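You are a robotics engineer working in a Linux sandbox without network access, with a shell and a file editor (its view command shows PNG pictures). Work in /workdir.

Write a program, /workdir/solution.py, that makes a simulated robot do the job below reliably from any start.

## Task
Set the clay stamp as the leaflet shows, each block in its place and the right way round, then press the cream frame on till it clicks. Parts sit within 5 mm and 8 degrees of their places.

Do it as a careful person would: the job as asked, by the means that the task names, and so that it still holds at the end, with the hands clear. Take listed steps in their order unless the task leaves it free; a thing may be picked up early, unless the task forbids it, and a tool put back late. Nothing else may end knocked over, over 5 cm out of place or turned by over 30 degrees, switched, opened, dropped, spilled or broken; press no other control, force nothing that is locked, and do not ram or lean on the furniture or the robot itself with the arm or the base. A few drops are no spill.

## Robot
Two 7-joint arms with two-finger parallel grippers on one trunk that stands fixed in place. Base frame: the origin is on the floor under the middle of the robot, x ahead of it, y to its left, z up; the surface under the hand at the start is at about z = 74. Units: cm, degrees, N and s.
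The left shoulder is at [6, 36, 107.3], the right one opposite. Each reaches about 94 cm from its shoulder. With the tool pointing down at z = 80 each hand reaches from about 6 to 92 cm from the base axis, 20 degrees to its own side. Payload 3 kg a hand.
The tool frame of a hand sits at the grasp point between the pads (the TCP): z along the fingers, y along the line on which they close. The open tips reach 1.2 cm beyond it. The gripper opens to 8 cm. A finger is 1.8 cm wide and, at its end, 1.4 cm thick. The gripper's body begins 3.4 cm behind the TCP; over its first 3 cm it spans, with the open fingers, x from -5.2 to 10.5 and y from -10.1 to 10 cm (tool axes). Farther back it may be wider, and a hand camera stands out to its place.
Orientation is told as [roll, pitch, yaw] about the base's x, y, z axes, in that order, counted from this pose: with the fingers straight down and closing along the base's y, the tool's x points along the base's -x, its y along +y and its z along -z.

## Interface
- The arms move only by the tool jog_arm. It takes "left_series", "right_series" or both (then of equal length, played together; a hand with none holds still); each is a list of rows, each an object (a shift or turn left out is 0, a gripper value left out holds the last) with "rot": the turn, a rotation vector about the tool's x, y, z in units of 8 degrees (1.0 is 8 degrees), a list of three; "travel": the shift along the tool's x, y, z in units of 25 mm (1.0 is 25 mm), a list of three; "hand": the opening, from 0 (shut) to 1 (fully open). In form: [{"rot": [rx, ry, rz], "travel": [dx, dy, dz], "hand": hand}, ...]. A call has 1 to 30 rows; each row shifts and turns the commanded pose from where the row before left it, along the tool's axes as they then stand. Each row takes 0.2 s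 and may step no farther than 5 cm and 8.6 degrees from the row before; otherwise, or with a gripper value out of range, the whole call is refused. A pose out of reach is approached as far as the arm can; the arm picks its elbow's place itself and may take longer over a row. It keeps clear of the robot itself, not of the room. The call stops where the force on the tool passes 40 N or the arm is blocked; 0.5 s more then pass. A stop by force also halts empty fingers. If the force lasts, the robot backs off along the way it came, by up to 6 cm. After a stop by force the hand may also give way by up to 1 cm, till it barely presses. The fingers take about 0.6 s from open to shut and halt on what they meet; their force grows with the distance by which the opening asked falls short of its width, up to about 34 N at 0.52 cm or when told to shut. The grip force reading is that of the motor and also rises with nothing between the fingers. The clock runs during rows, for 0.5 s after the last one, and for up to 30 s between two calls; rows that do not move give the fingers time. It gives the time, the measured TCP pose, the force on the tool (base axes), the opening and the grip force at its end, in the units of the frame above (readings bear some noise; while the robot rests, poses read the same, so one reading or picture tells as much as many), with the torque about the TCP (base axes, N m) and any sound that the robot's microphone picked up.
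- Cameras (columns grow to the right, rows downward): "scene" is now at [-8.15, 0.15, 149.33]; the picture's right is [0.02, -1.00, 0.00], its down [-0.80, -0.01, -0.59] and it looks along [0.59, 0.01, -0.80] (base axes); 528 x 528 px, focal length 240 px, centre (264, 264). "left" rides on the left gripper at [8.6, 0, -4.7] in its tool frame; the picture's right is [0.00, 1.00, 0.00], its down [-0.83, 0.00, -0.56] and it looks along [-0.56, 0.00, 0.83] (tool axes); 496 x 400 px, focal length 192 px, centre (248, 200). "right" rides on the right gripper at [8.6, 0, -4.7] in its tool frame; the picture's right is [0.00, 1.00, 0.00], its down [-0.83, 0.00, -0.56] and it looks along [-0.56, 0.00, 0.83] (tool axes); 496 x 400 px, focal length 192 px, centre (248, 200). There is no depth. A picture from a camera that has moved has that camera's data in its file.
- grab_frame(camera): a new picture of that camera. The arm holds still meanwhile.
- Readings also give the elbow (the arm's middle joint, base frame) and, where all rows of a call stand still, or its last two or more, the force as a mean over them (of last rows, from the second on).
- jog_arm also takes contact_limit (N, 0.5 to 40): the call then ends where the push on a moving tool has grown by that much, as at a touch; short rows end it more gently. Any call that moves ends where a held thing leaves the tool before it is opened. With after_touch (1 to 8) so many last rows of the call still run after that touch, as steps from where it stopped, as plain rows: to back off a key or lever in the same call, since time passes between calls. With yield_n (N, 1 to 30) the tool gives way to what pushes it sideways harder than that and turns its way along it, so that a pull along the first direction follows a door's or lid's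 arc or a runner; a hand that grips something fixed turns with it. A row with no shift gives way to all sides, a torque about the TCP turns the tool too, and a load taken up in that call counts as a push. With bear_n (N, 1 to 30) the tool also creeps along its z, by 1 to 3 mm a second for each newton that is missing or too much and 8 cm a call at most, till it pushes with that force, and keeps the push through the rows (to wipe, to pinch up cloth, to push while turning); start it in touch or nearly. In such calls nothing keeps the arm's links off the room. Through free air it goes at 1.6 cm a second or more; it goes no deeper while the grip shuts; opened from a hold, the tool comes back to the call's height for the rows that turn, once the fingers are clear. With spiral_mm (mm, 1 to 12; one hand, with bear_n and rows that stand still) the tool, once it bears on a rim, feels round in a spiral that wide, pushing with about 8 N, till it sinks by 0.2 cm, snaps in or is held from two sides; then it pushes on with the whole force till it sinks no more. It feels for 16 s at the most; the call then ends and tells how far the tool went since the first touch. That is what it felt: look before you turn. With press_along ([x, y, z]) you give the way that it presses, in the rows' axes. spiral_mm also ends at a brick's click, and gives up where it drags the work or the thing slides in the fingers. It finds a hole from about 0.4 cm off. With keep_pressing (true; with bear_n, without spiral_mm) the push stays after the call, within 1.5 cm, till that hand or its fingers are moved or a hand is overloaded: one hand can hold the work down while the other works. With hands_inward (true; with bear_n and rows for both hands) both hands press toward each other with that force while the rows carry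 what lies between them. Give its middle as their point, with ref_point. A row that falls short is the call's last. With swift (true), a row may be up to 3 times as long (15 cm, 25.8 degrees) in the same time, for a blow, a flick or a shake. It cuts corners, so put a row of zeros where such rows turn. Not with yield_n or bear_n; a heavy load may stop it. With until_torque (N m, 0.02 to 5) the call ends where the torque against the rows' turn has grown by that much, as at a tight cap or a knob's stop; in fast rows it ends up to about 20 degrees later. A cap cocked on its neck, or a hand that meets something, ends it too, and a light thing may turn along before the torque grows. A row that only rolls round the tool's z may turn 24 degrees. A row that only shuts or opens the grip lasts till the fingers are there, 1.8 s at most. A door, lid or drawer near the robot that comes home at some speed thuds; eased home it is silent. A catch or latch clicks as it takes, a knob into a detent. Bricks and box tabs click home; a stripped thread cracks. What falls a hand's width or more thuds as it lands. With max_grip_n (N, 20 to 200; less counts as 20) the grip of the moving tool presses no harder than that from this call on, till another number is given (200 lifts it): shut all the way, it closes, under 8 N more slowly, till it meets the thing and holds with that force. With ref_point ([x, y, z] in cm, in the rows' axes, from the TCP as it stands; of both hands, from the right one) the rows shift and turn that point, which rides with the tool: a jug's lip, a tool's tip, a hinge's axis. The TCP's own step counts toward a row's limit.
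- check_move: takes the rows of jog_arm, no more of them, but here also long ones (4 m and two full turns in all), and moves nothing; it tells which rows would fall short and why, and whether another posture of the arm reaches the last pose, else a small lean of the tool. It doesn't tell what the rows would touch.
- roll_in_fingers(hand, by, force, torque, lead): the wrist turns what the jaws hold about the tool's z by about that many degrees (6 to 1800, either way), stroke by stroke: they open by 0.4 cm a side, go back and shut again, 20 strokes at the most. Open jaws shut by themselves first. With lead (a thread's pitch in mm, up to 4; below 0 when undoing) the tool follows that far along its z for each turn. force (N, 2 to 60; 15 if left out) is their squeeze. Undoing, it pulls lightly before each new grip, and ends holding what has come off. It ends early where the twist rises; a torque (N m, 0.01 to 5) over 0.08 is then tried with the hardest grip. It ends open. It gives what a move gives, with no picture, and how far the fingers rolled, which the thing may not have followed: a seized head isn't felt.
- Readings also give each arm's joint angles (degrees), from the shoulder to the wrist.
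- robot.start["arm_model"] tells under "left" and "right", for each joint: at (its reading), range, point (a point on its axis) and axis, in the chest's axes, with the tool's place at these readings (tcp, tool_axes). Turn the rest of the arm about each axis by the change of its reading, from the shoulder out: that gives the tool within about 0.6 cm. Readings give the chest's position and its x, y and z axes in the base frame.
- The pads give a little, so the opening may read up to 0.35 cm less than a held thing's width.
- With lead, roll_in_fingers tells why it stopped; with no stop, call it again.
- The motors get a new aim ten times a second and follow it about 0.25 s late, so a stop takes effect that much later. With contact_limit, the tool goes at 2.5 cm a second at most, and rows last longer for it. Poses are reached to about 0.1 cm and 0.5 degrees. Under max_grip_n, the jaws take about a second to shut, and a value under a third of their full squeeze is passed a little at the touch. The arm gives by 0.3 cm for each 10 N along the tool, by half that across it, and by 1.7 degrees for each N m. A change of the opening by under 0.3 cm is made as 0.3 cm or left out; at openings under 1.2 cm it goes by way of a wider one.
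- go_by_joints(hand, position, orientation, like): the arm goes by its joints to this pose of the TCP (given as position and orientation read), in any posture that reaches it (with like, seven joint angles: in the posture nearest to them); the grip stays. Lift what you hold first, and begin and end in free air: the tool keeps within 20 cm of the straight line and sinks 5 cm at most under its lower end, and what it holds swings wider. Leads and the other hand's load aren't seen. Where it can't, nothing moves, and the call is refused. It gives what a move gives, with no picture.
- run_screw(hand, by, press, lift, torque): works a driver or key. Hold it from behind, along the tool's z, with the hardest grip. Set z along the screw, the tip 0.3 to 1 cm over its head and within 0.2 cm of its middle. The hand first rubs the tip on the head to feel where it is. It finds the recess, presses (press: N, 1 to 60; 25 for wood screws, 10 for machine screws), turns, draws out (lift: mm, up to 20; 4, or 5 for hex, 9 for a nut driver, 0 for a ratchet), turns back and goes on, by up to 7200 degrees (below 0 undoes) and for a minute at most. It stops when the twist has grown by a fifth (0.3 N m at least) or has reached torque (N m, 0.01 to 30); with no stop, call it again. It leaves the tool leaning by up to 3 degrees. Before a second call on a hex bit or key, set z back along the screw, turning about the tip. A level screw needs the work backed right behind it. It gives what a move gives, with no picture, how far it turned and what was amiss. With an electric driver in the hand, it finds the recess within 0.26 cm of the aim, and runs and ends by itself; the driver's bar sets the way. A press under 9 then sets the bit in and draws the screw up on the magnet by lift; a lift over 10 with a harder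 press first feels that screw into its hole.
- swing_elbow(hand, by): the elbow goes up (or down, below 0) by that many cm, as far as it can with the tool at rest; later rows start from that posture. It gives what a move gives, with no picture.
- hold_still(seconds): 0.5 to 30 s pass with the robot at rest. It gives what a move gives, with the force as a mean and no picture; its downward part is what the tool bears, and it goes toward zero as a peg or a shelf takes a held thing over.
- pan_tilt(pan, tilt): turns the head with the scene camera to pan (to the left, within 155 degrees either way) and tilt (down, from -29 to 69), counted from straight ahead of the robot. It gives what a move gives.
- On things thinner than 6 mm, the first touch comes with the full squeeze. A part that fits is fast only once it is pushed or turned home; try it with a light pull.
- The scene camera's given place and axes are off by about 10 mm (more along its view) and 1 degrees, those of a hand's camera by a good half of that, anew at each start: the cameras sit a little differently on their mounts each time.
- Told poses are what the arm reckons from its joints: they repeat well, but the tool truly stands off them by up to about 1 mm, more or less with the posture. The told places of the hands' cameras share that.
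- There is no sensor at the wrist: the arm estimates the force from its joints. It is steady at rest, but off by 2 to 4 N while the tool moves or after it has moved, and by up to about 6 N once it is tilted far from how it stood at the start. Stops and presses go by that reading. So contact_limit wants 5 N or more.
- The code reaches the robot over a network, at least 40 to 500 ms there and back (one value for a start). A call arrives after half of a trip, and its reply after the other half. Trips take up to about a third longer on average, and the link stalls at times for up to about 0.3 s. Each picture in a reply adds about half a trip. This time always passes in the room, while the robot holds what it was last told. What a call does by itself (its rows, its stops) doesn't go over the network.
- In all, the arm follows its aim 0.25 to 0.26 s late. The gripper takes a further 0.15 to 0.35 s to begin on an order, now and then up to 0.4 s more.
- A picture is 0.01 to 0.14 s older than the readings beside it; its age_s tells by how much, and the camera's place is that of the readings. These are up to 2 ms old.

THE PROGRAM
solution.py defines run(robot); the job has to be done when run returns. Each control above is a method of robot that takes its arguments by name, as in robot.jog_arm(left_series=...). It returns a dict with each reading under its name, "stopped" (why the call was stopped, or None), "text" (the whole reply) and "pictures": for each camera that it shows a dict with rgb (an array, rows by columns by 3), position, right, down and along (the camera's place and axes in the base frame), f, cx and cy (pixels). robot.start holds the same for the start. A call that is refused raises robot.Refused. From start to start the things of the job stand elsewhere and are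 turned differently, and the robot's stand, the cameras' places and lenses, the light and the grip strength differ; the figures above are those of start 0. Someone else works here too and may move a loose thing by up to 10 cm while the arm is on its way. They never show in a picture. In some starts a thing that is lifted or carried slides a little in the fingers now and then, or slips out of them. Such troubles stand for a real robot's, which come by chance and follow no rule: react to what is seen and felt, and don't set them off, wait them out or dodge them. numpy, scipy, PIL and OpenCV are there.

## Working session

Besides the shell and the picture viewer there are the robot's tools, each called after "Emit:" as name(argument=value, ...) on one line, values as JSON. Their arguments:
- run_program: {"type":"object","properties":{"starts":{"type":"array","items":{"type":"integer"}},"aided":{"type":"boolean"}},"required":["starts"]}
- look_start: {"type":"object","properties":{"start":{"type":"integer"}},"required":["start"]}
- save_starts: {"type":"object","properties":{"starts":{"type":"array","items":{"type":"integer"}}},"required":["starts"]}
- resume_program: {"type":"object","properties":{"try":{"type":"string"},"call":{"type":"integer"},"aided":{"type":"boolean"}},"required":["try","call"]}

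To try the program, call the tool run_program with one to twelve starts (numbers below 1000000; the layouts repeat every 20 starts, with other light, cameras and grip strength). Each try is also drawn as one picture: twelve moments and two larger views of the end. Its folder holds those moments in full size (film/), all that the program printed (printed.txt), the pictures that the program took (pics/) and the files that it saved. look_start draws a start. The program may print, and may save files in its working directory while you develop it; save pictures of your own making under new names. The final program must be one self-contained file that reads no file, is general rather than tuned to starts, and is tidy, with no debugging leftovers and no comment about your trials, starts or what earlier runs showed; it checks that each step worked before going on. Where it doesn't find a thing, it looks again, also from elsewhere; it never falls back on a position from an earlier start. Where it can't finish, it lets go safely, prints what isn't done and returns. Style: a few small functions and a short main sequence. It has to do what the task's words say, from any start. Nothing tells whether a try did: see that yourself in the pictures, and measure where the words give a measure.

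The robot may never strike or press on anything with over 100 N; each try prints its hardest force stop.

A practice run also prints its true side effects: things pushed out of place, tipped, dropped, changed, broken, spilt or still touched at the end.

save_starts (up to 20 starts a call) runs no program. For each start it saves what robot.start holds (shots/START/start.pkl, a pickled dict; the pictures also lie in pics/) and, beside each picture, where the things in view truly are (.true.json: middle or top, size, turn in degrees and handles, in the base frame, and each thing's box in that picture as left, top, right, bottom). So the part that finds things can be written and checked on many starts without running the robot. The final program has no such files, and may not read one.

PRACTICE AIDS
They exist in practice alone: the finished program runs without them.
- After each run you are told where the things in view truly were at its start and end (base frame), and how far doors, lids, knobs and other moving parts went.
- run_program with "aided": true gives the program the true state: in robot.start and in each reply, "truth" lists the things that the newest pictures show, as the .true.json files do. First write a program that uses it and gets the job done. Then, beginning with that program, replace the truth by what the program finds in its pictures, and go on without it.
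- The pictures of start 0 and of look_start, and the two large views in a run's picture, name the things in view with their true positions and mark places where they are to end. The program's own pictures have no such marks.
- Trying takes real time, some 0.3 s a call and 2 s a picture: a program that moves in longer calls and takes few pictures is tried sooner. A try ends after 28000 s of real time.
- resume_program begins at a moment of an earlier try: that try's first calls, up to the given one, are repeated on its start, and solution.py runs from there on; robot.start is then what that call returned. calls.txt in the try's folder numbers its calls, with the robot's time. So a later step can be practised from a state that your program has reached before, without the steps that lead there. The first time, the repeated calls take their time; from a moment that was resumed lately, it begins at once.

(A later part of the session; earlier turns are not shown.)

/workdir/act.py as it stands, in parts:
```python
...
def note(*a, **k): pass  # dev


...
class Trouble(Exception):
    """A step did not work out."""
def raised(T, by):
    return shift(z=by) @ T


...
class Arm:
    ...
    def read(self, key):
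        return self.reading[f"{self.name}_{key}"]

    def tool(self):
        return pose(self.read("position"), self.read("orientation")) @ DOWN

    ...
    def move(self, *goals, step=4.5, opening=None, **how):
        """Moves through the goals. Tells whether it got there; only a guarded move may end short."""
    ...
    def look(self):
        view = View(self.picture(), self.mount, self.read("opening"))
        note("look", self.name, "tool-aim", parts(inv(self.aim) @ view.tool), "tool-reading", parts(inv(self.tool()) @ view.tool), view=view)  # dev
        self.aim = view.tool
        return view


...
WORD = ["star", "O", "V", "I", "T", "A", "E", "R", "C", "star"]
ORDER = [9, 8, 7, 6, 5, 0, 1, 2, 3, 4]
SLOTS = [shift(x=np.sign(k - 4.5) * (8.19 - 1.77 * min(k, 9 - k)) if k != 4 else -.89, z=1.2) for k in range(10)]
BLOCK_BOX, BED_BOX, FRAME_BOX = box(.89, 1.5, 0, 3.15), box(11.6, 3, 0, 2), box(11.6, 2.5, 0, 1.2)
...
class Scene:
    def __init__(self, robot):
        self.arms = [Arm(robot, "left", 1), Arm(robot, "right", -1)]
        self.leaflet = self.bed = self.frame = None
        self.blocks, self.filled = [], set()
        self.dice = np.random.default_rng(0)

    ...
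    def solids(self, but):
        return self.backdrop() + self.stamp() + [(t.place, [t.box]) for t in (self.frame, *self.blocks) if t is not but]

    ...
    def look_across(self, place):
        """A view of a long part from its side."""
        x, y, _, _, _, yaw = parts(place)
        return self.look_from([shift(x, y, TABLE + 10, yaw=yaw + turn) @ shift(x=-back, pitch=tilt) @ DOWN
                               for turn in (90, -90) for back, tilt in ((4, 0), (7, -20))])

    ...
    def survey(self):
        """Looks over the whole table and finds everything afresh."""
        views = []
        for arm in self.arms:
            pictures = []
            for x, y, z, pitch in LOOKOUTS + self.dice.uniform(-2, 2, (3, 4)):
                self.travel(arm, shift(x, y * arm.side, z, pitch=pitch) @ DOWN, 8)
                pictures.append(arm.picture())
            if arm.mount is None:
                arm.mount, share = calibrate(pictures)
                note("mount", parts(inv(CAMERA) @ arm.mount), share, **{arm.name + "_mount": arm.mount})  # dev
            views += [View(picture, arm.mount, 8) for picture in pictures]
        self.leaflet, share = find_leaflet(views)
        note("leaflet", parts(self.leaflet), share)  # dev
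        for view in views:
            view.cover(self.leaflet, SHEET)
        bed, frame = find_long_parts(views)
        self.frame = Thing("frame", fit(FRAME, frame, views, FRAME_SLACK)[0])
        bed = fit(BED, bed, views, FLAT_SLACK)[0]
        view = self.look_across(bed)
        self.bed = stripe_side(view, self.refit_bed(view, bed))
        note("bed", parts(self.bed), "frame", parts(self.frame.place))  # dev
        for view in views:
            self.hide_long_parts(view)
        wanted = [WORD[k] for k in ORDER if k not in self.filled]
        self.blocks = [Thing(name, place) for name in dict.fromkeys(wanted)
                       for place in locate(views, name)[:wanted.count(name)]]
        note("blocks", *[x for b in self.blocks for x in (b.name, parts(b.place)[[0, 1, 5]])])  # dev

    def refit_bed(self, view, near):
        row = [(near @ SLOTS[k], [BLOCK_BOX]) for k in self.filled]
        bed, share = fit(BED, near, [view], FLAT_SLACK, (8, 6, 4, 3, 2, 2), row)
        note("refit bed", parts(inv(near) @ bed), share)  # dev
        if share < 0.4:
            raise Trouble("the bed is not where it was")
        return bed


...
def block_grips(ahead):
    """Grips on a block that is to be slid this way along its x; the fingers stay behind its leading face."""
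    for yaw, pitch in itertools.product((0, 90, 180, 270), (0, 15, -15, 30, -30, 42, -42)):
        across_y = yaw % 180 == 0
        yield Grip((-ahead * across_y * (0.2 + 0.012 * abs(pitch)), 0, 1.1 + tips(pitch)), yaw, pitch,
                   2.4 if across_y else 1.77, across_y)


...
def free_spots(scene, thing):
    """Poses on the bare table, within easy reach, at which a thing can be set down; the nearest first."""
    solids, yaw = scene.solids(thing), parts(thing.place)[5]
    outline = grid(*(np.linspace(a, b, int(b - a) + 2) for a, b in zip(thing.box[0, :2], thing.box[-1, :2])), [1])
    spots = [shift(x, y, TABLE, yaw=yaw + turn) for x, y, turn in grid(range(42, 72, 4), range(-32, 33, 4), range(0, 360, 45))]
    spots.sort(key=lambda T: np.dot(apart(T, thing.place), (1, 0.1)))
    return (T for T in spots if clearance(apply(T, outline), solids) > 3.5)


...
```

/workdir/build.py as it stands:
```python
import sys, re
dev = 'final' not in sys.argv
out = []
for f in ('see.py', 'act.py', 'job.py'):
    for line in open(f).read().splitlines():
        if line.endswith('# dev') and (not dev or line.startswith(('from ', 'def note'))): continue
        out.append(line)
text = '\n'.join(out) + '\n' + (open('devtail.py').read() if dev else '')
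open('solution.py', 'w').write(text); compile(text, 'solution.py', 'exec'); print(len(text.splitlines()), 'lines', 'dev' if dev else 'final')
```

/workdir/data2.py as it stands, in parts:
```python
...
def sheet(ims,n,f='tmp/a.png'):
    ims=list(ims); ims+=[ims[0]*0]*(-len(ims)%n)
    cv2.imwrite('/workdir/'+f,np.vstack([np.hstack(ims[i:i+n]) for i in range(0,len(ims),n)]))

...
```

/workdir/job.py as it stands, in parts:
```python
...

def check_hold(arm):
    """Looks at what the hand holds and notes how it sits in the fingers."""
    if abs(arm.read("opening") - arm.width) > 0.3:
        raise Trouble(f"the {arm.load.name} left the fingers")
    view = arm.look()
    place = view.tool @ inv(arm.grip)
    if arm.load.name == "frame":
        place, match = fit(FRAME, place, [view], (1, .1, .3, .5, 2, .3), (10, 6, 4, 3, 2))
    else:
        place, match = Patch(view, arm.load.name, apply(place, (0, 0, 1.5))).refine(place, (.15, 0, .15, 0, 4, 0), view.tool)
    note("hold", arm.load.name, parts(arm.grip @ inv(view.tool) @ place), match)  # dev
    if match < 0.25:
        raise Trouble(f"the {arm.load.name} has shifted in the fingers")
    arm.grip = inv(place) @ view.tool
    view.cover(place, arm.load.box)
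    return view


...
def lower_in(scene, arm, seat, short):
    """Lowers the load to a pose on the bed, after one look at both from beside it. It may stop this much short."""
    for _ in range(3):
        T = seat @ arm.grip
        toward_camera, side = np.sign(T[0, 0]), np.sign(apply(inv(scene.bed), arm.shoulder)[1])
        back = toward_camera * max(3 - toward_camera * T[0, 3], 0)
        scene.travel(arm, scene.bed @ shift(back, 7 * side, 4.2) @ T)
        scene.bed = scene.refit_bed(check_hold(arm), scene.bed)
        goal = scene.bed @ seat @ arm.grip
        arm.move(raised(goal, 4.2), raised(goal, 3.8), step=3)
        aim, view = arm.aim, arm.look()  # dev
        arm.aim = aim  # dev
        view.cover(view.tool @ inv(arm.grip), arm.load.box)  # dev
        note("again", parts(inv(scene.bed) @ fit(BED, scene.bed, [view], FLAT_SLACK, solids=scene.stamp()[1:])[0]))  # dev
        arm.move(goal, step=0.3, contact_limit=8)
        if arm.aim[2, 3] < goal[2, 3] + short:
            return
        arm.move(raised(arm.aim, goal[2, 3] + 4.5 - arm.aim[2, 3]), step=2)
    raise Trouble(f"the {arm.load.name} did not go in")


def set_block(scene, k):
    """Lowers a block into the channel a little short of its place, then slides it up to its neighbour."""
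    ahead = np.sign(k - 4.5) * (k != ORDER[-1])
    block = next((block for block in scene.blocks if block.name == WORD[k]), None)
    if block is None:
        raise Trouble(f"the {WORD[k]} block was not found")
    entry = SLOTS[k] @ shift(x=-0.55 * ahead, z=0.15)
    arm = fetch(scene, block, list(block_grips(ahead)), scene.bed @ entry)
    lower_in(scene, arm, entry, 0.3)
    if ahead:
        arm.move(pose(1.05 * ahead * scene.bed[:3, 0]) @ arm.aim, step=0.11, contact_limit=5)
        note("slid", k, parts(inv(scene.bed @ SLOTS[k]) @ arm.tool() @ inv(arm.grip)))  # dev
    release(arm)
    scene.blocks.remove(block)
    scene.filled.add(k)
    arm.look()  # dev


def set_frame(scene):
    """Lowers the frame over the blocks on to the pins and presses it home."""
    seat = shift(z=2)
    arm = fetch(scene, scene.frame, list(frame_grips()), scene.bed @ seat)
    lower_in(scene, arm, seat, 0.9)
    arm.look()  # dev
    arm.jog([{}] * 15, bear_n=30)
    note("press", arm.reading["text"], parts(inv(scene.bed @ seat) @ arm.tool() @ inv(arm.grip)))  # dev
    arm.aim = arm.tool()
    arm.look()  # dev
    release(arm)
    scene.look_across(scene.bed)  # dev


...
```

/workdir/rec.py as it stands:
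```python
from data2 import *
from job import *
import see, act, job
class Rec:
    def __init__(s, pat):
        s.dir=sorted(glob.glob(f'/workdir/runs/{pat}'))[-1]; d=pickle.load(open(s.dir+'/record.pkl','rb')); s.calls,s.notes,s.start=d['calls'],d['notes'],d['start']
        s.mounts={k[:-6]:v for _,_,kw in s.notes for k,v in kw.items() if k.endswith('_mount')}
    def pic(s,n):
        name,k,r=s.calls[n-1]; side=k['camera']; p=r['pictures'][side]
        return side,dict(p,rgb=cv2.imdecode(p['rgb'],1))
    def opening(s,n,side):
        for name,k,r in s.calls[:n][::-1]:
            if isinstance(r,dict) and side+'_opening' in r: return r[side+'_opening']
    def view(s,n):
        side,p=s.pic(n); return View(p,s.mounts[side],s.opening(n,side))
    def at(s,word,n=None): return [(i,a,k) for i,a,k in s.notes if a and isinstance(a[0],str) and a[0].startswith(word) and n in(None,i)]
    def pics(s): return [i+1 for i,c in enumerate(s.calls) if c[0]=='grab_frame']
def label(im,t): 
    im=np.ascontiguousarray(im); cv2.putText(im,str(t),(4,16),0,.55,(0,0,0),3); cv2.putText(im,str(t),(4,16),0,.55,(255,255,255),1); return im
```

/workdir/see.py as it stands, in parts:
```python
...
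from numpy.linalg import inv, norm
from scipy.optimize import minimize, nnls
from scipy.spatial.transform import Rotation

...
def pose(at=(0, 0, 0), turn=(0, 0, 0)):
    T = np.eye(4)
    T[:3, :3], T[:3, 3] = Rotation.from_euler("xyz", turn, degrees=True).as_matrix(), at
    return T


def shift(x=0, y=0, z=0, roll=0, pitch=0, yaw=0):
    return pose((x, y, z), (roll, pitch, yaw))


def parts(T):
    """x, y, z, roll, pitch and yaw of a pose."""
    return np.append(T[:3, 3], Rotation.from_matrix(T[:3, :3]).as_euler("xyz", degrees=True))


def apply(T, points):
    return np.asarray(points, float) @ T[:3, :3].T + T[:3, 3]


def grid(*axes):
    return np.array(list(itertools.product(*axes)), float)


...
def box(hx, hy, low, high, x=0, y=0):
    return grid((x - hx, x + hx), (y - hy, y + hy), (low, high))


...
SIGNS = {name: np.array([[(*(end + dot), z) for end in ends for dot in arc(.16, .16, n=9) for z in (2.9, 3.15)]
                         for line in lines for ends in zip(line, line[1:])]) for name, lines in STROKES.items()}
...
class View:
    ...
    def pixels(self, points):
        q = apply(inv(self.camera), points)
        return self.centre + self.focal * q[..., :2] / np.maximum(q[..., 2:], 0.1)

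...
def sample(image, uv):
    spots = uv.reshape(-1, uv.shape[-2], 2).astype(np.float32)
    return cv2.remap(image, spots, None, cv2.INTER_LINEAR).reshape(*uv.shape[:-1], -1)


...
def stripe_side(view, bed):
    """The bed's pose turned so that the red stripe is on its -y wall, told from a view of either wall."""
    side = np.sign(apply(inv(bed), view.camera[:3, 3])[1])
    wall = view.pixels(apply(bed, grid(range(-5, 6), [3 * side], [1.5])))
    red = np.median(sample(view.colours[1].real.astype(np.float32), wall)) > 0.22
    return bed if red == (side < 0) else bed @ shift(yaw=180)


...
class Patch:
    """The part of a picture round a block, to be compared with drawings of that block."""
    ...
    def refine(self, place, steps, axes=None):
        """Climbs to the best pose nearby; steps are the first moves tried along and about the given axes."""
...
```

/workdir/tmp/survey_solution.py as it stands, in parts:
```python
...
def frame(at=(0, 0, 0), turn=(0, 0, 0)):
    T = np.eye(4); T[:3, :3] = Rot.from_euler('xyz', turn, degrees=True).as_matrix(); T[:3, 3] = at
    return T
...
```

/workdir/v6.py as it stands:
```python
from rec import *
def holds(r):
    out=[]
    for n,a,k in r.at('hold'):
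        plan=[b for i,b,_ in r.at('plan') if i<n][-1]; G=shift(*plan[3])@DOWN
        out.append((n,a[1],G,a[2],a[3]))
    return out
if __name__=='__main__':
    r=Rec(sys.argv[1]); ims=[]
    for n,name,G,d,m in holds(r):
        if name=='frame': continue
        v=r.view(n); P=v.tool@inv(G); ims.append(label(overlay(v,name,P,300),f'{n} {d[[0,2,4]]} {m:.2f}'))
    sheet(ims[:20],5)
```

View /workdir/tmp/a.png

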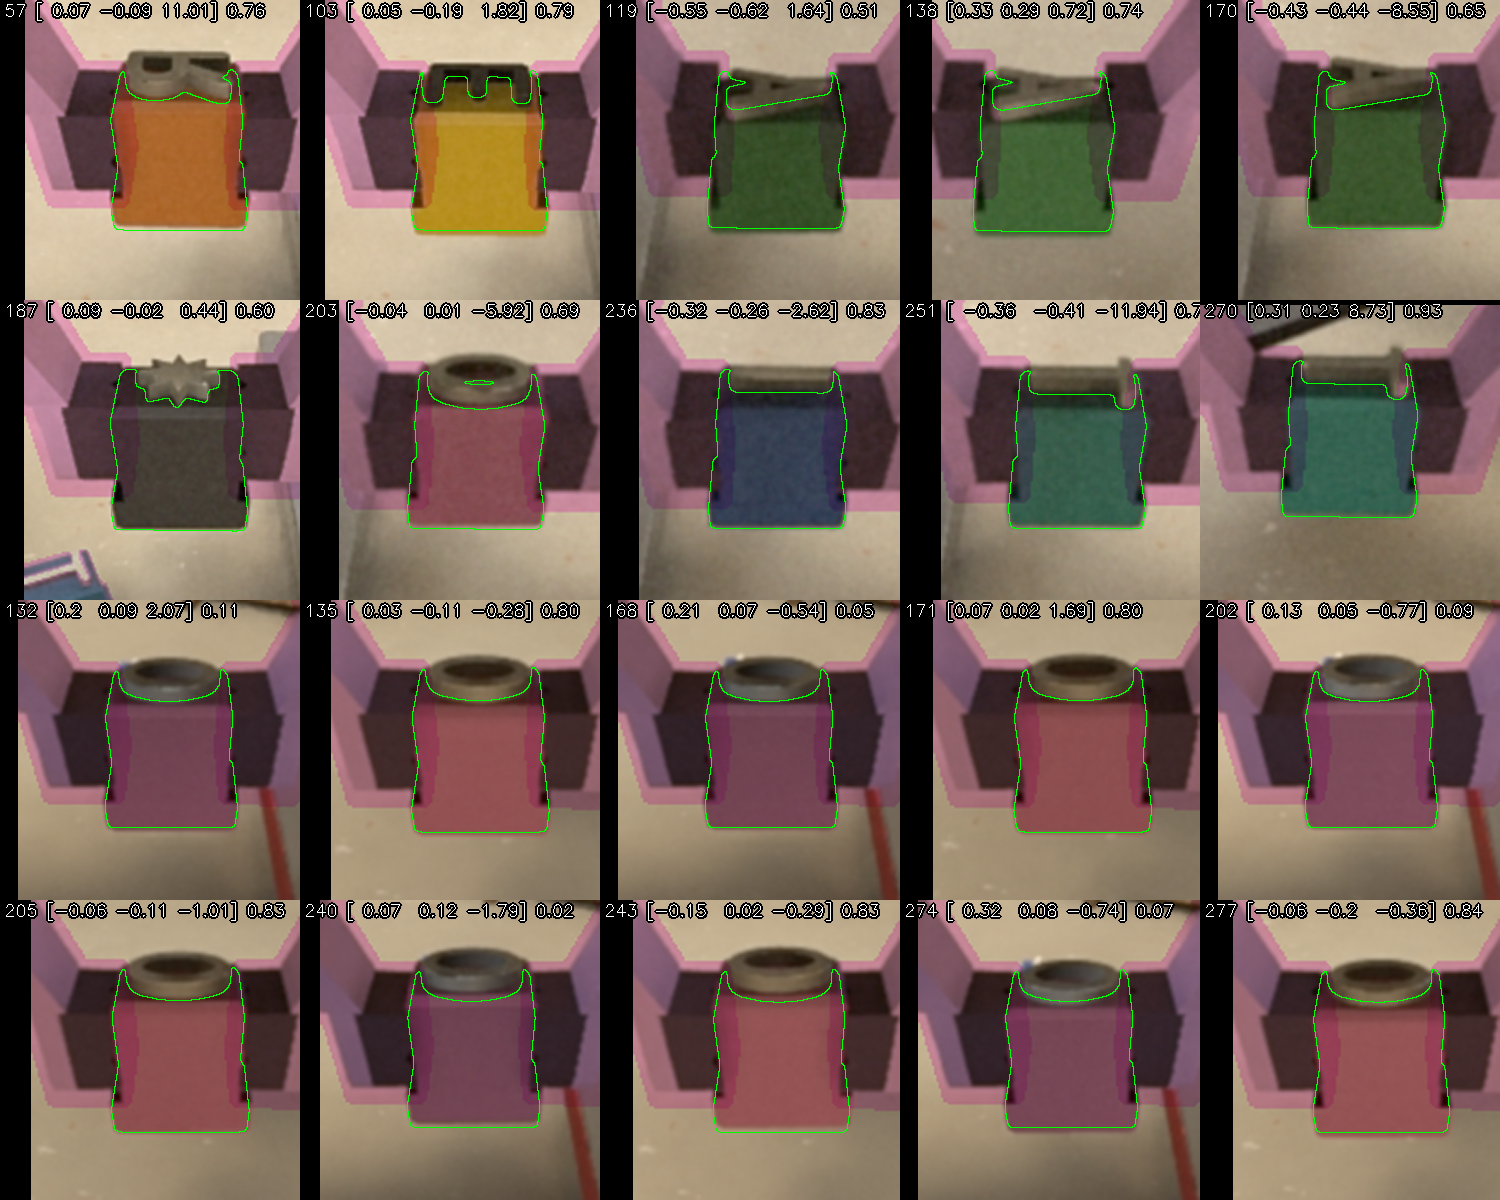

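View /workdir/tmp/b.png

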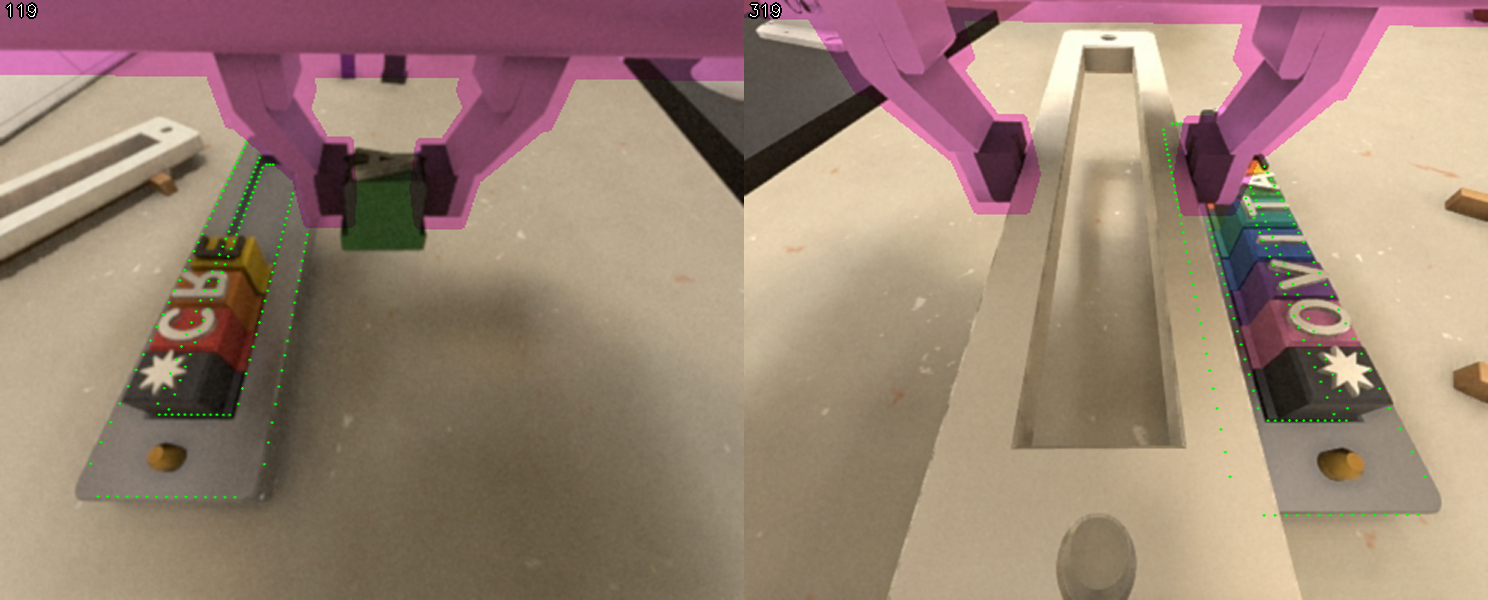

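```bash
cd /workdir && cat > v8.py <<'EOF'
from v6 import *
cols=[]
for run in ('008_start13','009_start13','010_start13','010_start0'):
    r=Rec(run); last=None
    for n,name,G,d,m in holds(r):
        if name=='frame' or abs(G[1,1])<.9 or (name==last and name in 'TO' and len(cols)%3): cols.append(None); continue
        last=name
        v=r.view(n); P=v.tool@inv(G); side=np.sign(G[0,0]); H=np.arange(-1.5,4,.0125)
        pr=sample(v.tone,v.pixels(apply(P,grid([side*.885],np.linspace(-.9,.9,9),H)))).reshape(9,-1,3).mean(0)
        g=norm(pr[8:]-pr[:-8],axis=1); im=np.full((len(H),74,3),255,np.uint8); im[:,:20]=np.clip(255*((np.exp(pr[:,None,::-1])-25).clip(0)/255)**.6,0,255)
        cv2.polylines(im,[np.int32(np.column_stack([20+np.clip(g*250,0,53),np.arange(len(g))+4]))],False,(0,0,0))
        for h in(.13,2.9): im[int((h+1.5)/.0125),20:]=(0,0,255)
        cols.append(label(im[::-1],n))
cols=[c for c in cols if c is not None]; print(len(cols))
sheet(cols[:60],20)
EOF
python v8.py
```

```text
42
```

View /workdir/tmp/a.png

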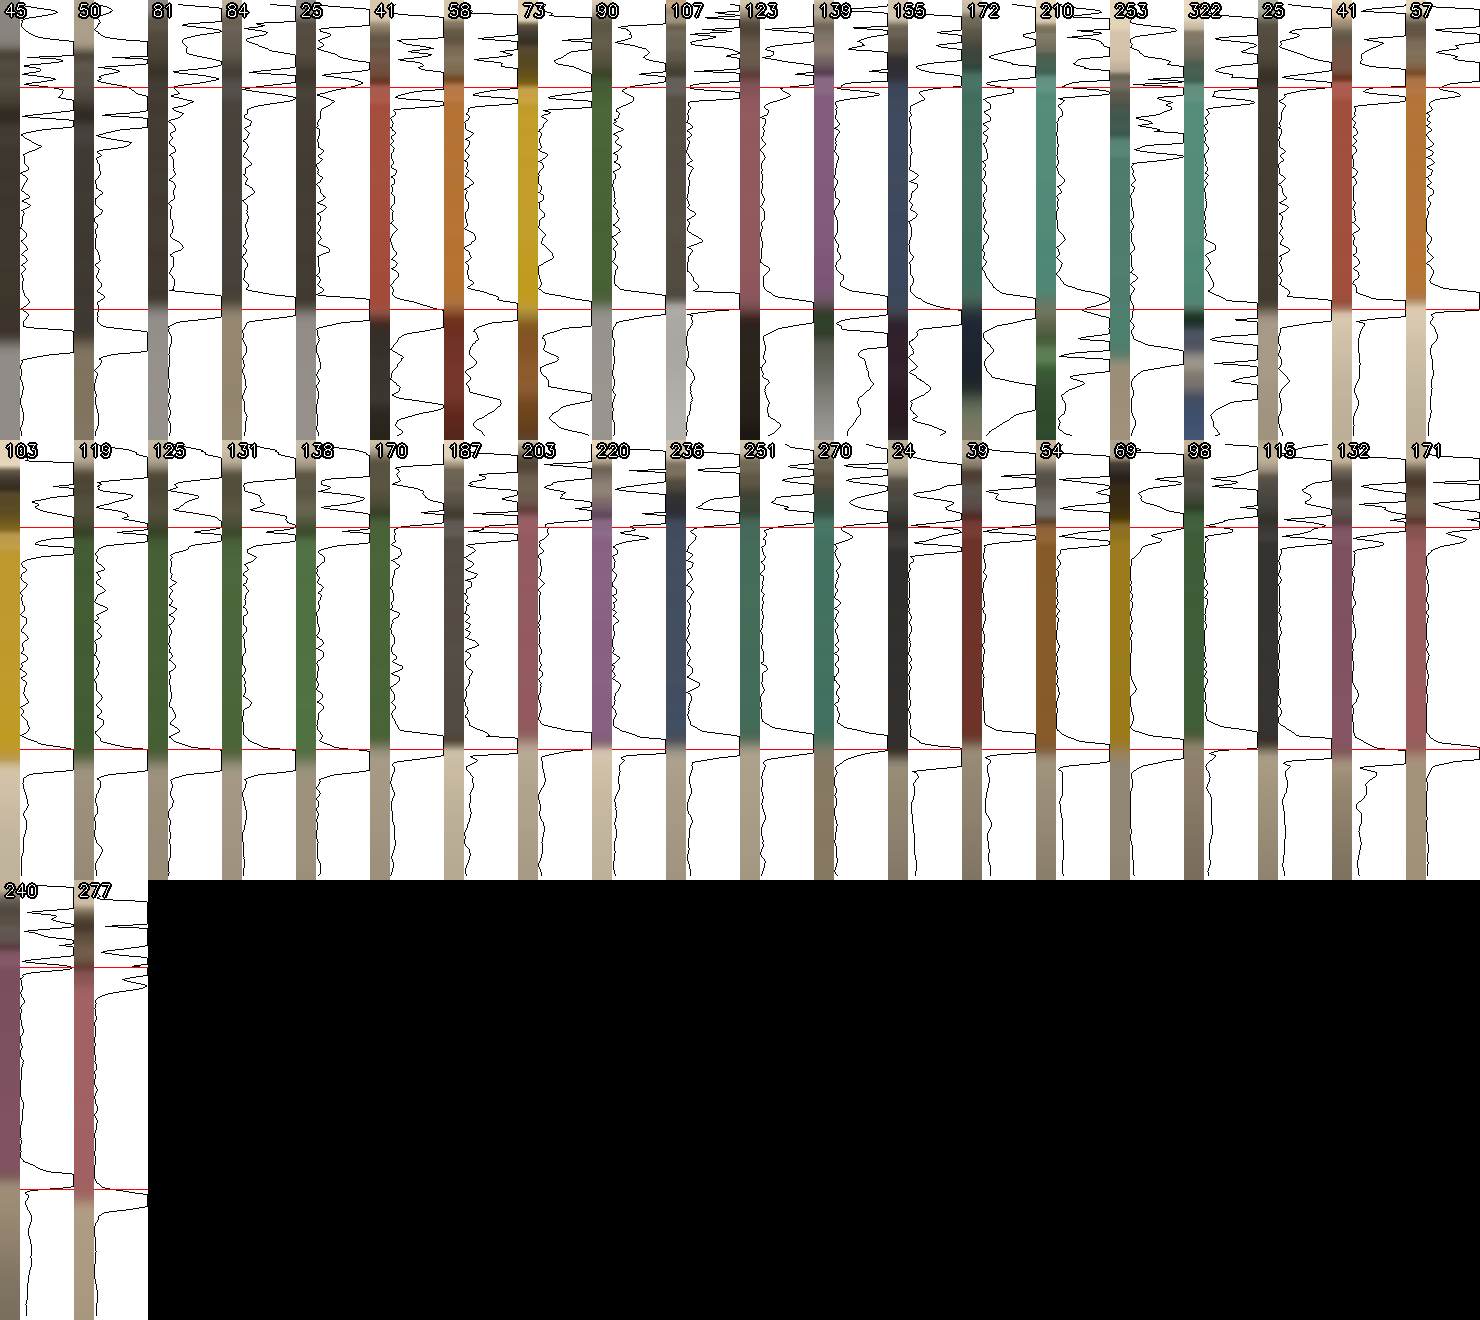

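```bash
cd /workdir && python - <<'EOF'
s=open('see.py').read()
s=s.replace("from scipy.optimize import minimize, nnls\n","from scipy.optimize import least_squares, minimize, nnls\nfrom scipy.signal import find_peaks\n")
s+='''

def held_block(view, place):
    """How a block has slid and tipped in the fingers, from where its near face begins and ends; None if unseen."""
    eye = apply(inv(place), view.camera[:3, 3])
    face, heights = 0.885 * np.sign(eye[0]), np.arange(-1.6, 4, 0.02)
    strip = view.pixels(apply(place, grid([face], np.linspace(-.9, .9, 9), heights)))
    tone = sample(view.tone, strip).reshape(9, -1, 3).mean(0)
    step = tone[6:] - tone[:-6]
    low = [h for h in heights[3 + find_peaks(norm(step, axis=1), 0.12)[0]] if h < 1]
    high = [h for h in heights[3 + find_peaks(-step.mean(1), 0.035)[0]] if low and h > low[-1] + 2.2]
    if not high:
        return None
    axes = inv(place) @ view.tool

    def moved(x):
        return axes @ shift(x=x[0], z=x[1], pitch=x[2]) @ inv(axes)

    def misses(x):
        rays = apply(moved(x), [(face * .97, 0, .1), (face * .86, 0, 2.85)]) - eye
        return np.append((eye[2] + rays[:, 2] * (face - eye[0]) / rays[:, 0] - (low[-1], high[0])) / 0.05, x / (.05, 1, 2))
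    return place @ moved(least_squares(misses, np.zeros(3)).x)


def read_sign(view, place, name, reach=0.7):
    """How well the sign of a block near this pose matches, and how far along x and y from the pose it lies."""
    xs, ys = np.arange(-.8 - reach, .81 + reach, .05), np.arange(-1.7, 1.71, .05)
    seen = sample(view.tone, view.pixels(apply(place, grid(xs, ys, [3.1]))).reshape(len(xs), -1, 2)).mean(2)
    drawing = np.zeros((33, 45), np.float32)
    for stroke in SIGNS[name]:
        cv2.fillConvexPoly(drawing, cv2.convexHull(np.int32(np.round(stroke[:, 1::-1] / .05 + (22, 16)))), -1 if name == "E" else 1)
    _, match, _, (j, i) = cv2.minMaxLoc(cv2.matchTemplate(seen, cv2.GaussianBlur(drawing, (0, 0), 2), cv2.TM_CCOEFF_NORMED))
    return match, xs[i + 16], ys[j + 22]
'''
open('see.py','w').write(s)
EOF
cat > v9.py <<'EOF'
from v6 import *
for run in ('008_start13','009_start13','010_start13','010_start0'):
    r=Rec(run); line=''
    for n,name,G,d,m in holds(r):
        if name=='frame' or abs(G[1,1])<.9: continue
        v=r.view(n); P=v.tool@inv(G); Q=held_block(v,P)
        line+=f' {n}{name[0]}:'+('None' if Q is None else '%.2f,%.2f,%.0f'%tuple(parts(inv(P)@Q)[[0,2,4]]))
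    print(run,line)
for run,ns in (('010_start13',(16,93,160,294,345)),('009_start13',None),('010_start0',None)):
    r=Rec(run)
    for n,a,_ in r.at('bed'):
        v=r.view(n); B=shift(*a[1]); line=''
        for k,name in enumerate(WORD):
            m,x,y=read_sign(v,B@SLOTS[k],name); f=read_sign(v,B@SLOTS[k]@shift(yaw=180),name)[0]
            line+=' %s %.2f/%.2f(%.2f,%.2f)'%(name[0],m,f,x,y) if m>.5 else ' %s %.2f'%(name[0],m)
        print(n,line.replace('0.','.'))
EOF
python v9.py
```

```text
008_start13  45s:-0.04,-0.45,1 50s:-0.04,-0.45,1 81s:-0.26,-0.19,6 84s:0.02,0.06,-1
009_start13  25s:0.01,0.00,-0 41C:-0.09,-0.04,2 58R:0.08,0.08,-2 73E:0.05,0.04,-1 90A:-0.14,-0.08,3 107s:0.01,0.11,-0 123O:-0.05,-0.09,1 139V:-0.05,0.09,1 155I:-0.04,-0.14,1 172T:0.10,0.11,-2 177T:0.01,0.17,-0 210T:0.01,0.13,-0 217T:-0.01,0.12,0 248T:-0.02,-0.68,1 253T:0.04,-0.64,-1 284T:-0.06,0.05,1 291T:-0.03,-0.34,1 322T:-0.02,0.01,0 329T:-0.02,0.01,0
010_start13  25s:0.01,0.00,-0 41C:-0.02,0.03,0 57R:-0.01,0.10,0 103E:-0.04,-0.09,1 119A:-0.03,-0.15,1 125A:-0.03,-0.15,1 131A:-0.17,-0.29,4 138A:-0.03,-0.15,1 170A:0.02,0.08,-1 187s:-0.02,0.07,0 203O:0.01,0.13,-0 220V:0.05,-0.01,-1 236I:0.04,0.07,-1 251T:0.01,0.09,-0 257T:0.01,0.11,-0 263T:0.01,0.11,-0 270T:0.02,0.10,-1 303T:-0.02,0.07,0
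010_start0  24s:0.00,-0.08,-0 39C:-0.01,0.07,0 54R:0.02,-0.03,-0 69E:0.11,-0.10,-2 98A:0.03,0.14,-1 115s:0.01,0.00,-0 132O:0.06,-0.05,-1 135O:-0.07,-0.16,2 168O:0.04,-0.00,-1 171O:-0.08,-0.11,2 202O:0.07,0.02,-2 205O:-0.07,-0.08,2 240O:0.05,0.16,-1 243O:-0.08,0.05,2 274O:0.07,-0.10,-1 277O:-0.06,-0.21,1
16  s .43 O .28 V .33 I .17 T .29 A .16 E .09 R .32 C .21 s .49
93  s .33 O .31 V .33 I .17 T .33 A .16 E .16 R .77/.52(-.05,-.10) C .74/.42(.00,-.05) s .62/.63(.00,-.15)
160  s .34 O .31 V .32 I .16 T .29 A .25 E .79/.47(-.25,-.20) R .78/.50(-.05,.00) C .75/.43(-.05,.05) s .64/.64(.00,-.05)
294  s .54/.54(-.05,.00) O .65/.64(-.05,.10) V .89/.33(-.05,.00) I .77/.76(.05,-.20) T .48 A .82/.39(-.25,.00) E .80/.48(-.25,-.20) R .77/.51(-.15,.00) C .73/.42(-.15,.00) s .62/.62(-.05,-.05)
345  s .59/.60(-.05,.05) O .65/.65(.00,.15) V .85/.31(.00,.05) I .84/.83(.05,-.20) T .88/.57(.10,.15) A .79/.42(-.10,.00) E .77/.47(-.20,-.20) R .80/.51(-.15,.00) C .74/.43(-.15,.00) s .63/.63(-.05,-.10)
16  s .43 O .29 V .33 I .18 T .32 A .15 E .08 R .32 C .21 s .50
201  s .54/.54(.00,.05) O .63/.63(.00,.05) V .88/.30(.00,.05) I .79/.79(.10,-.25) T .59/.18(-.45,.15) A .18 E .60/.57(-.70,-.25) R .79/.48(-.40,-.05) C .75/.42(-.05,-.05) s .64/.65(.00,-.10)
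239  s .55/.55(.00,.10) O .61/.60(.00,.05) V .89/.33(.05,.00) I .78/.78(.15,-.05) T .60/.18(-.45,.15) A .20 E .62/.55(-.70,-.25) R .78/.49(-.40,-.05) C .73/.41(-.05,.00) s .61/.61(.05,-.10)
275  s .53/.53(-.05,.05) O .62/.61(.00,.05) V .86/.35(.00,.00) I .80/.79(.10,-.30) T .58/.18(-.50,.15) A .23 E .56/.56(-.70,-.25) R .79/.50(-.45,-.05) C .73/.41(-.05,.00) s .63/.64(.00,-.10)
313  s .39 O .21 V .53/.42(-.10,-.60) I .46 T .84/.58(-.20,.15) A .81/.46(.70,-.05) E .66/.28(.70,-.25) R .40 C .41 s .53/.53(-.05,-.60)
16  s .62/.62(-.15,-.60) O .21 V .10 I .11 T -.11 A .31 E .10 R .36 C .19 s .59/.59(.70,.25)
159  s .74/.74(.00,.05) O .27 V .11 I .12 T .13 A .82/.37(-.10,.00) E .76/.48(-.10,.25) R .73/.58(-.05,.00) C .71/.46(-.10,.05) s .43
193  s .73/.73(.00,.05) O .27 V .11 I .12 T .14 A .84/.37(-.10,.00) E .72/.46(-.10,.30) R .73/.54(-.05,.05) C .74/.44(-.05,.05) s .48
231  s .74/.74(.00,.00) O .27 V .10 I .12 T .12 A .81/.37(-.10,.00) E .68/.43(-.05,.30) R .75/.54(-.05,.05) C .73/.44(-.05,.10) s .42
265  s .71/.71(.00,.00) O .27 V .10 I .12 T .14 A .82/.35(-.05,.00) E .68/.47(-.10,.35) R .75/.52(-.05,.05) C .72/.44(-.05,.05) s .48
```

```bash
cd /workdir && cat > v10.py <<'EOF'
from v6 import *
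ims=[]
for run,ns in (('010_start13',(16,345)),('009_start13',(239,)),('010_start0',(16,159))):
    r=Rec(run)
    for n,a,_ in r.at('bed'):
        if n not in ns: continue
        v=r.view(n); B=shift(*a[1]); xs,ys=np.arange(-12,12,.02),np.arange(2.4,-2.4,-.02)
        g=grid(ys,xs,[4.3])[:,[1,0,2]]; im=sample(v.rgb,v.pixels(apply(B,g)).reshape(len(ys),-1,2))[...,::-1].clip(0,255).astype(np.uint8).copy()
        for k,name in enumerate(WORD):
            m=np.zeros(im.shape[:2],np.uint8)
            for st in SIGNS[name]: p=apply(SLOTS[k],st); cv2.fillConvexPoly(m,cv2.convexHull(np.int32(np.column_stack([(p[:,0]+12)/.02,(2.4-p[:,1])/.02]))),1)
            im[(m-cv2.erode(m,np.ones((3,3))))>0]=(0,255,0)
        ims.append(label(im,f'{n} {apply(inv(B),v.camera[:3,3])}'))
sheet(ims,1)
EOF
python v10.py
```

```text
(no output)
```

View /workdir/tmp/a.png

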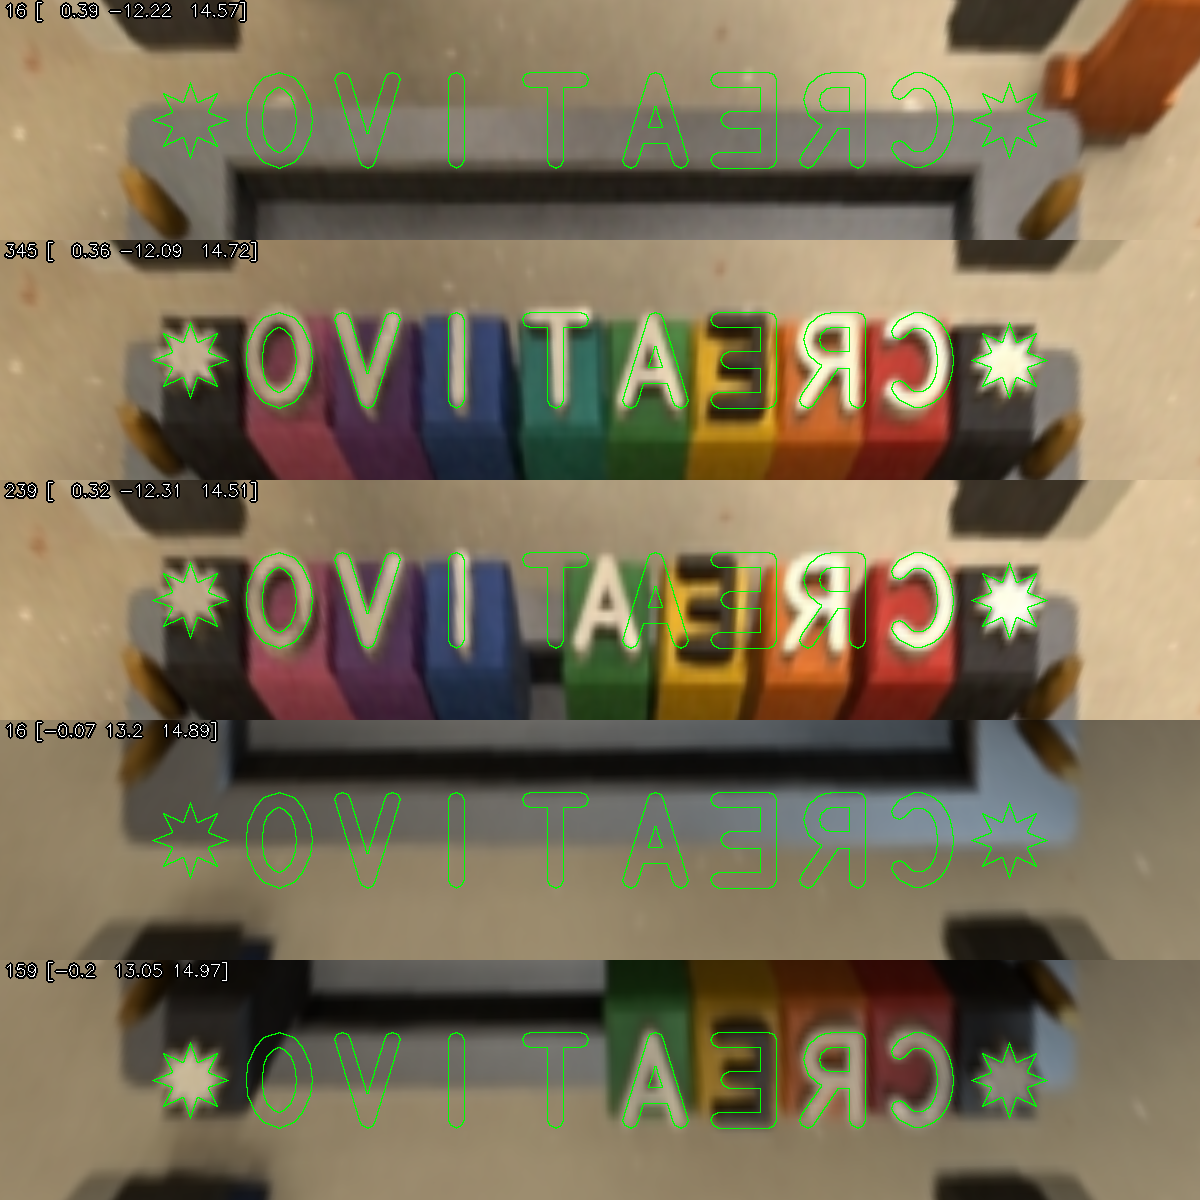

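```bash
cd /workdir && python - <<'EOF'
s=open('see.py').read()
s=s.replace('''    _, match, _, (j, i) = cv2.minMaxLoc(cv2.matchTemplate(seen, cv2.GaussianBlur(drawing, (0, 0), 2), cv2.TM_CCOEFF_NORMED))
''','''    around = np.float32(cv2.GaussianBlur(abs(drawing), (0, 0), 3) > 0.04)
    matches = cv2.matchTemplate(seen, cv2.GaussianBlur(drawing, (0, 0), 2), cv2.TM_CCOEFF_NORMED, mask=around)
    _, match, _, (j, i) = cv2.minMaxLoc(np.nan_to_num(matches, posinf=0))
''').replace("grid(xs, ys, [3.1])","grid(xs, ys, [3.15])")
s=s.replace('''    low = [h for h in heights[3 + find_peaks(norm(step, axis=1), 0.12)[0]] if h < 1]
    high = [h for h in heights[3 + find_peaks(-step.mean(1), 0.035)[0]] if low and h > low[-1] + 2.2]
    if not high:
        return None
    axes = inv(place) @ view.tool
''','''    low = max((h for h in heights[3 + find_peaks(norm(step, axis=1), 0.12)[0]] if h < 1), default=None)
    if low is None:
        return None
    darkening = (0.02 - step.mean(1)) * np.exp(-((heights[3:-3] - low - 2.8) / 0.35) ** 2)
    high, axes = heights[3 + np.argmax(darkening)], inv(place) @ view.tool
''').replace("(low[-1], high[0])","(low, high)")
open('see.py','w').write(s)
EOF
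python v9.py
```

```text
008_start13  45s:-0.04,-0.45,1 50s:-0.04,-0.45,1 81s:0.02,0.08,-1 84s:0.02,0.06,-1
009_start13  25s:0.01,0.00,-0 41C:-0.08,-0.05,2 58R:0.08,0.08,-2 73E:0.03,0.05,-1 90A:0.01,0.06,-0 107s:0.01,0.11,-0 123O:0.06,0.01,-1 139V:-0.04,0.07,1 155I:0.09,-0.02,-2 172T:0.09,0.10,-2 177T:0.01,0.17,-0 210T:0.01,0.13,-0 217T:-0.01,0.12,0 248T:-0.02,-0.68,1 253T:0.04,-0.64,-1 284T:-0.06,0.05,1 291T:-0.03,-0.34,1 322T:-0.02,0.01,0 329T:-0.02,0.01,0
010_start13  25s:0.01,0.00,-0 41C:-0.02,0.03,0 57R:-0.01,0.10,0 103E:-0.03,-0.10,1 119A:-0.03,-0.15,1 125A:-0.03,-0.15,1 131A:-0.03,-0.15,1 138A:-0.03,-0.15,1 170A:0.01,0.06,-0 187s:-0.02,0.07,0 203O:0.01,0.13,-0 220V:-0.03,0.06,1 236I:0.03,0.06,-1 251T:0.01,0.09,-0 257T:0.01,0.11,-0 263T:0.01,0.11,-0 270T:0.02,0.10,-1 303T:-0.02,0.07,0
010_start0  24s:0.00,-0.08,-0 39C:-0.01,0.07,0 54R:0.02,-0.03,-0 69E:-0.04,0.04,1 98A:0.02,0.13,-0 115s:0.01,0.00,-0 132O:0.06,-0.05,-1 135O:0.06,-0.05,-1 168O:0.04,-0.00,-1 171O:0.04,-0.00,-1 202O:0.07,0.02,-2 205O:0.06,0.03,-1 240O:0.05,0.16,-1 243O:0.05,0.16,-1 274O:0.07,-0.10,-1 277O:0.07,-0.10,-1
16  s .40 O .24 V .27 I .24 T .27 A .30 E .05 R .31 C .17 s .48
93  s .29 O .25 V .29 I .25 T .27 A .29 E .16 R .78/.53(-.10,-.15) C .79/.48(-.05,-.10) s .80/.80(.00,-.20)
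160  s .28 O .25 V .28 I .24 T .24 A .35 E .78/.48(-.25,-.25) R .79/.51(-.10,-.10) C .78/.47(-.05,.00) s .82/.81(-.05,-.10)
294  s .73/.72(.00,-.05) O .70/.69(.00,.05) V .87/.41(.00,-.05) I .84/.84(.05,.05) T .45 A .88/.31(-.25,-.05) E .80/.51(-.25,-.25) R .79/.52(-.20,-.10) C .77/.47(-.20,-.05) s .80/.79(-.10,-.10)
345  s .78/.77(.00,.00) O .70/.70(.00,.05) V .84/.41(.00,.00) I .89/.88(.05,-.05) T .86/.55(.10,.05) A .85/.31(-.15,-.05) E .78/.48(-.25,-.25) R .81/.52(-.20,-.10) C .77/.48(-.20,-.05) s .82/.81(-.10,-.15)
16  s .41 O .25 V .27 I .25 T .28 A .29 E .04 R .31 C .17 s .49
201  s .73/.72(.05,.00) O .68/.67(.05,.00) V .86/.42(.05,-.05) I .86/.86(.10,-.05) T .47 A .23 E .55/.54(-.70,-.30) R .81/.48(-.45,-.15) C .78/.47(-.05,-.10) s .82/.81(.00,-.15)
239  s .73/.73(.05,.05) O .65/.65(.05,.00) V .90/.39(.05,-.05) I .86/.86(.15,-.05) T .49 A .24 E .57/.52(-.70,-.30) R .80/.48(-.45,-.10) C .76/.45(-.05,-.05) s .80/.79(.00,-.15)
275  s .73/.72(.00,.00) O .67/.67(.00,-.05) V .84/.41(.00,-.05) I .87/.87(.10,-.05) T .48 A .26 E .49 R .81/.49(-.45,-.10) C .76/.45(-.10,-.05) s .81/.81(-.05,-.15)
313  s .33 O .20 V .48 I .50 T .78/.61(-.20,.05) A .87/.34(.70,-.10) E .74/.32(.70,-.30) R .39 C .42 s .53/.54(-.10,-.60)
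16  s .52/.54(-.20,-.60) O .16 V .25 I .17 T .09 A .21 E .17 R .34 C .22 s .62/.61(.65,.45)
159  s .85/.86(.05,.10) O .25 V .25 I .18 T .22 A .80/.41(-.10,.05) E .76/.48(-.15,.30) R .74/.54(-.10,.05) C .74/.49(-.10,.10) s .59/.59(-.15,.05)
193  s .85/.85(.05,.10) O .25 V .25 I .18 T .22 A .82/.39(-.10,.05) E .72/.46(-.15,.35) R .73/.51(-.10,.10) C .78/.47(-.10,.10) s .63/.63(-.10,.05)
231  s .84/.85(.05,.10) O .24 V .25 I .17 T .21 A .79/.39(-.10,.10) E .68/.45(-.10,.35) R .74/.52(-.10,.10) C .76/.46(-.10,.15) s .57/.57(-.10,.10)
265  s .82/.83(.05,.05) O .24 V .25 I .17 T .22 A .80/.39(-.05,.05) E .68/.45(-.15,.40) R .76/.52(-.05,.10) C .75/.46(-.05,.15) s .64/.64(-.05,.10)
```

```bash
cd /workdir && python - <<'EOF'
s=open('act.py').read()
s=s.replace("8.19 - 1.77 * min(k, 9 - k)","8.18 - 1.78 * min(k, 9 - k)")
s=s.replace('''        self.bed = stripe_side(view, self.refit_bed(view, bed))
''','''        self.bed = stripe_side(view, self.refit_bed(view, bed))
        self.read_row(view)
        self.rest = self.frame.place if self.rest is None else self.rest
''')
s=s.replace("self.leaflet = self.bed = self.frame = None","self.leaflet = self.bed = self.frame = self.rest = None")
s=s.replace('''    def refit_bed(self, view, near):''','''    def read_row(self, view):
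        """Notes which places in the bed hold their block, the right way round."""
        filled = set()
        for k, name in enumerate(WORD):
            (match, x, y), (flipped, *_) = (read_sign(view, self.bed @ SLOTS[k] @ shift(yaw=yaw), name) for yaw in (0, 180))
            if match > max(0.45 if k in self.filled else 0.62, flipped - 0.05) and abs(x) < 0.43 and abs(y) < 0.52:
                filled.add(k)
            if match > .45 or k in self.filled: note("row", name, match, flipped, x, y, k in filled)  # dev
        self.filled = filled

    def refit_bed(self, view, near):''')
s=s.replace("if share < 0.4:\n            raise Trouble(\"the bed","if share < 0.3:\n            raise Trouble(\"the bed")
s=s.replace('''    solids, yaw = scene.solids(thing), parts(thing.place)[5]
''','''    solids, yaw = scene.solids(thing) + [(scene.rest, [box(10, 4, -1, 1)])], parts(thing.place)[5]
''')
s=s.replace("2.4 if across_y else 1.77, across_y)","2.4 if across_y else 1.78, across_y and abs(pitch) < 20)")
open('act.py','w').write(s)
s=open('job.py').read()
s=s.replace('''    else:
        place, match = Patch(view, arm.load.name, apply(place, (0, 0, 1.5))).refine(place, (.15, 0, .15, 0, 4, 0), view.tool)
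    note("hold", arm.load.name, parts(arm.grip @ inv(view.tool) @ place), match)  # dev
    if match < 0.25:
        raise Trouble(f"the {arm.load.name} has shifted in the fingers")
''','''        place = place if match > 0.4 else None
    else:
        place, match = held_block(view, place), 1
    if place is None:
        raise Trouble(f"the {arm.load.name} has shifted in the fingers")
    note("hold", arm.load.name, parts(arm.grip @ inv(view.tool) @ place), match)  # dev
''')
s=s.replace('''    check_hold(arm)
    arm.move(raised(spot @ arm.grip, 1.2), step=2)
    arm.move(raised(spot @ arm.grip, 0.05), step=0.25, contact_limit=7)''','''    arm.move(raised(spot @ arm.grip, 0.05), step=0.3, contact_limit=7)''')
s=s.replace("shift(back, 7 * side, 4.2)","shift(back, side * (9.5 if arm.load is scene.frame else 7), 4.2)")
s=s.replace('''    if ahead:
        arm.move(pose(1.05 * ahead * scene.bed[:3, 0]) @ arm.aim, step=0.11, contact_limit=5)
        note("slid", k, parts(inv(scene.bed @ SLOTS[k]) @ arm.tool() @ inv(arm.grip)))  # dev
''','''    for _ in range(3 * int(abs(ahead))):
        short = -ahead * parts(inv(scene.bed @ SLOTS[k]) @ arm.aim @ inv(arm.grip))[0]
        if short > 0.25:
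            arm.move(pose((short + 0.4) * ahead * scene.bed[:3, 0]) @ arm.aim, step=0.11, contact_limit=5)
            note("slid", k, parts(inv(scene.bed @ SLOTS[k]) @ arm.tool() @ inv(arm.grip)))  # dev
''')
s=s.replace('''    scene.filled.add(k)
    arm.look()  # dev
''','''    scene.filled.add(k)
''')
s=s.replace('''            scene.look_across(scene.bed)
            set_frame(scene)''','''            view = scene.look_across(scene.bed)
            scene.bed = scene.refit_bed(view, scene.bed)
            scene.read_row(view)
            if len(scene.filled) < 10:
                raise Trouble("the row is not right")
            set_frame(scene)''')
open('job.py','w').write(s)
EOF
python build.py
```

```text
965 lines dev
```

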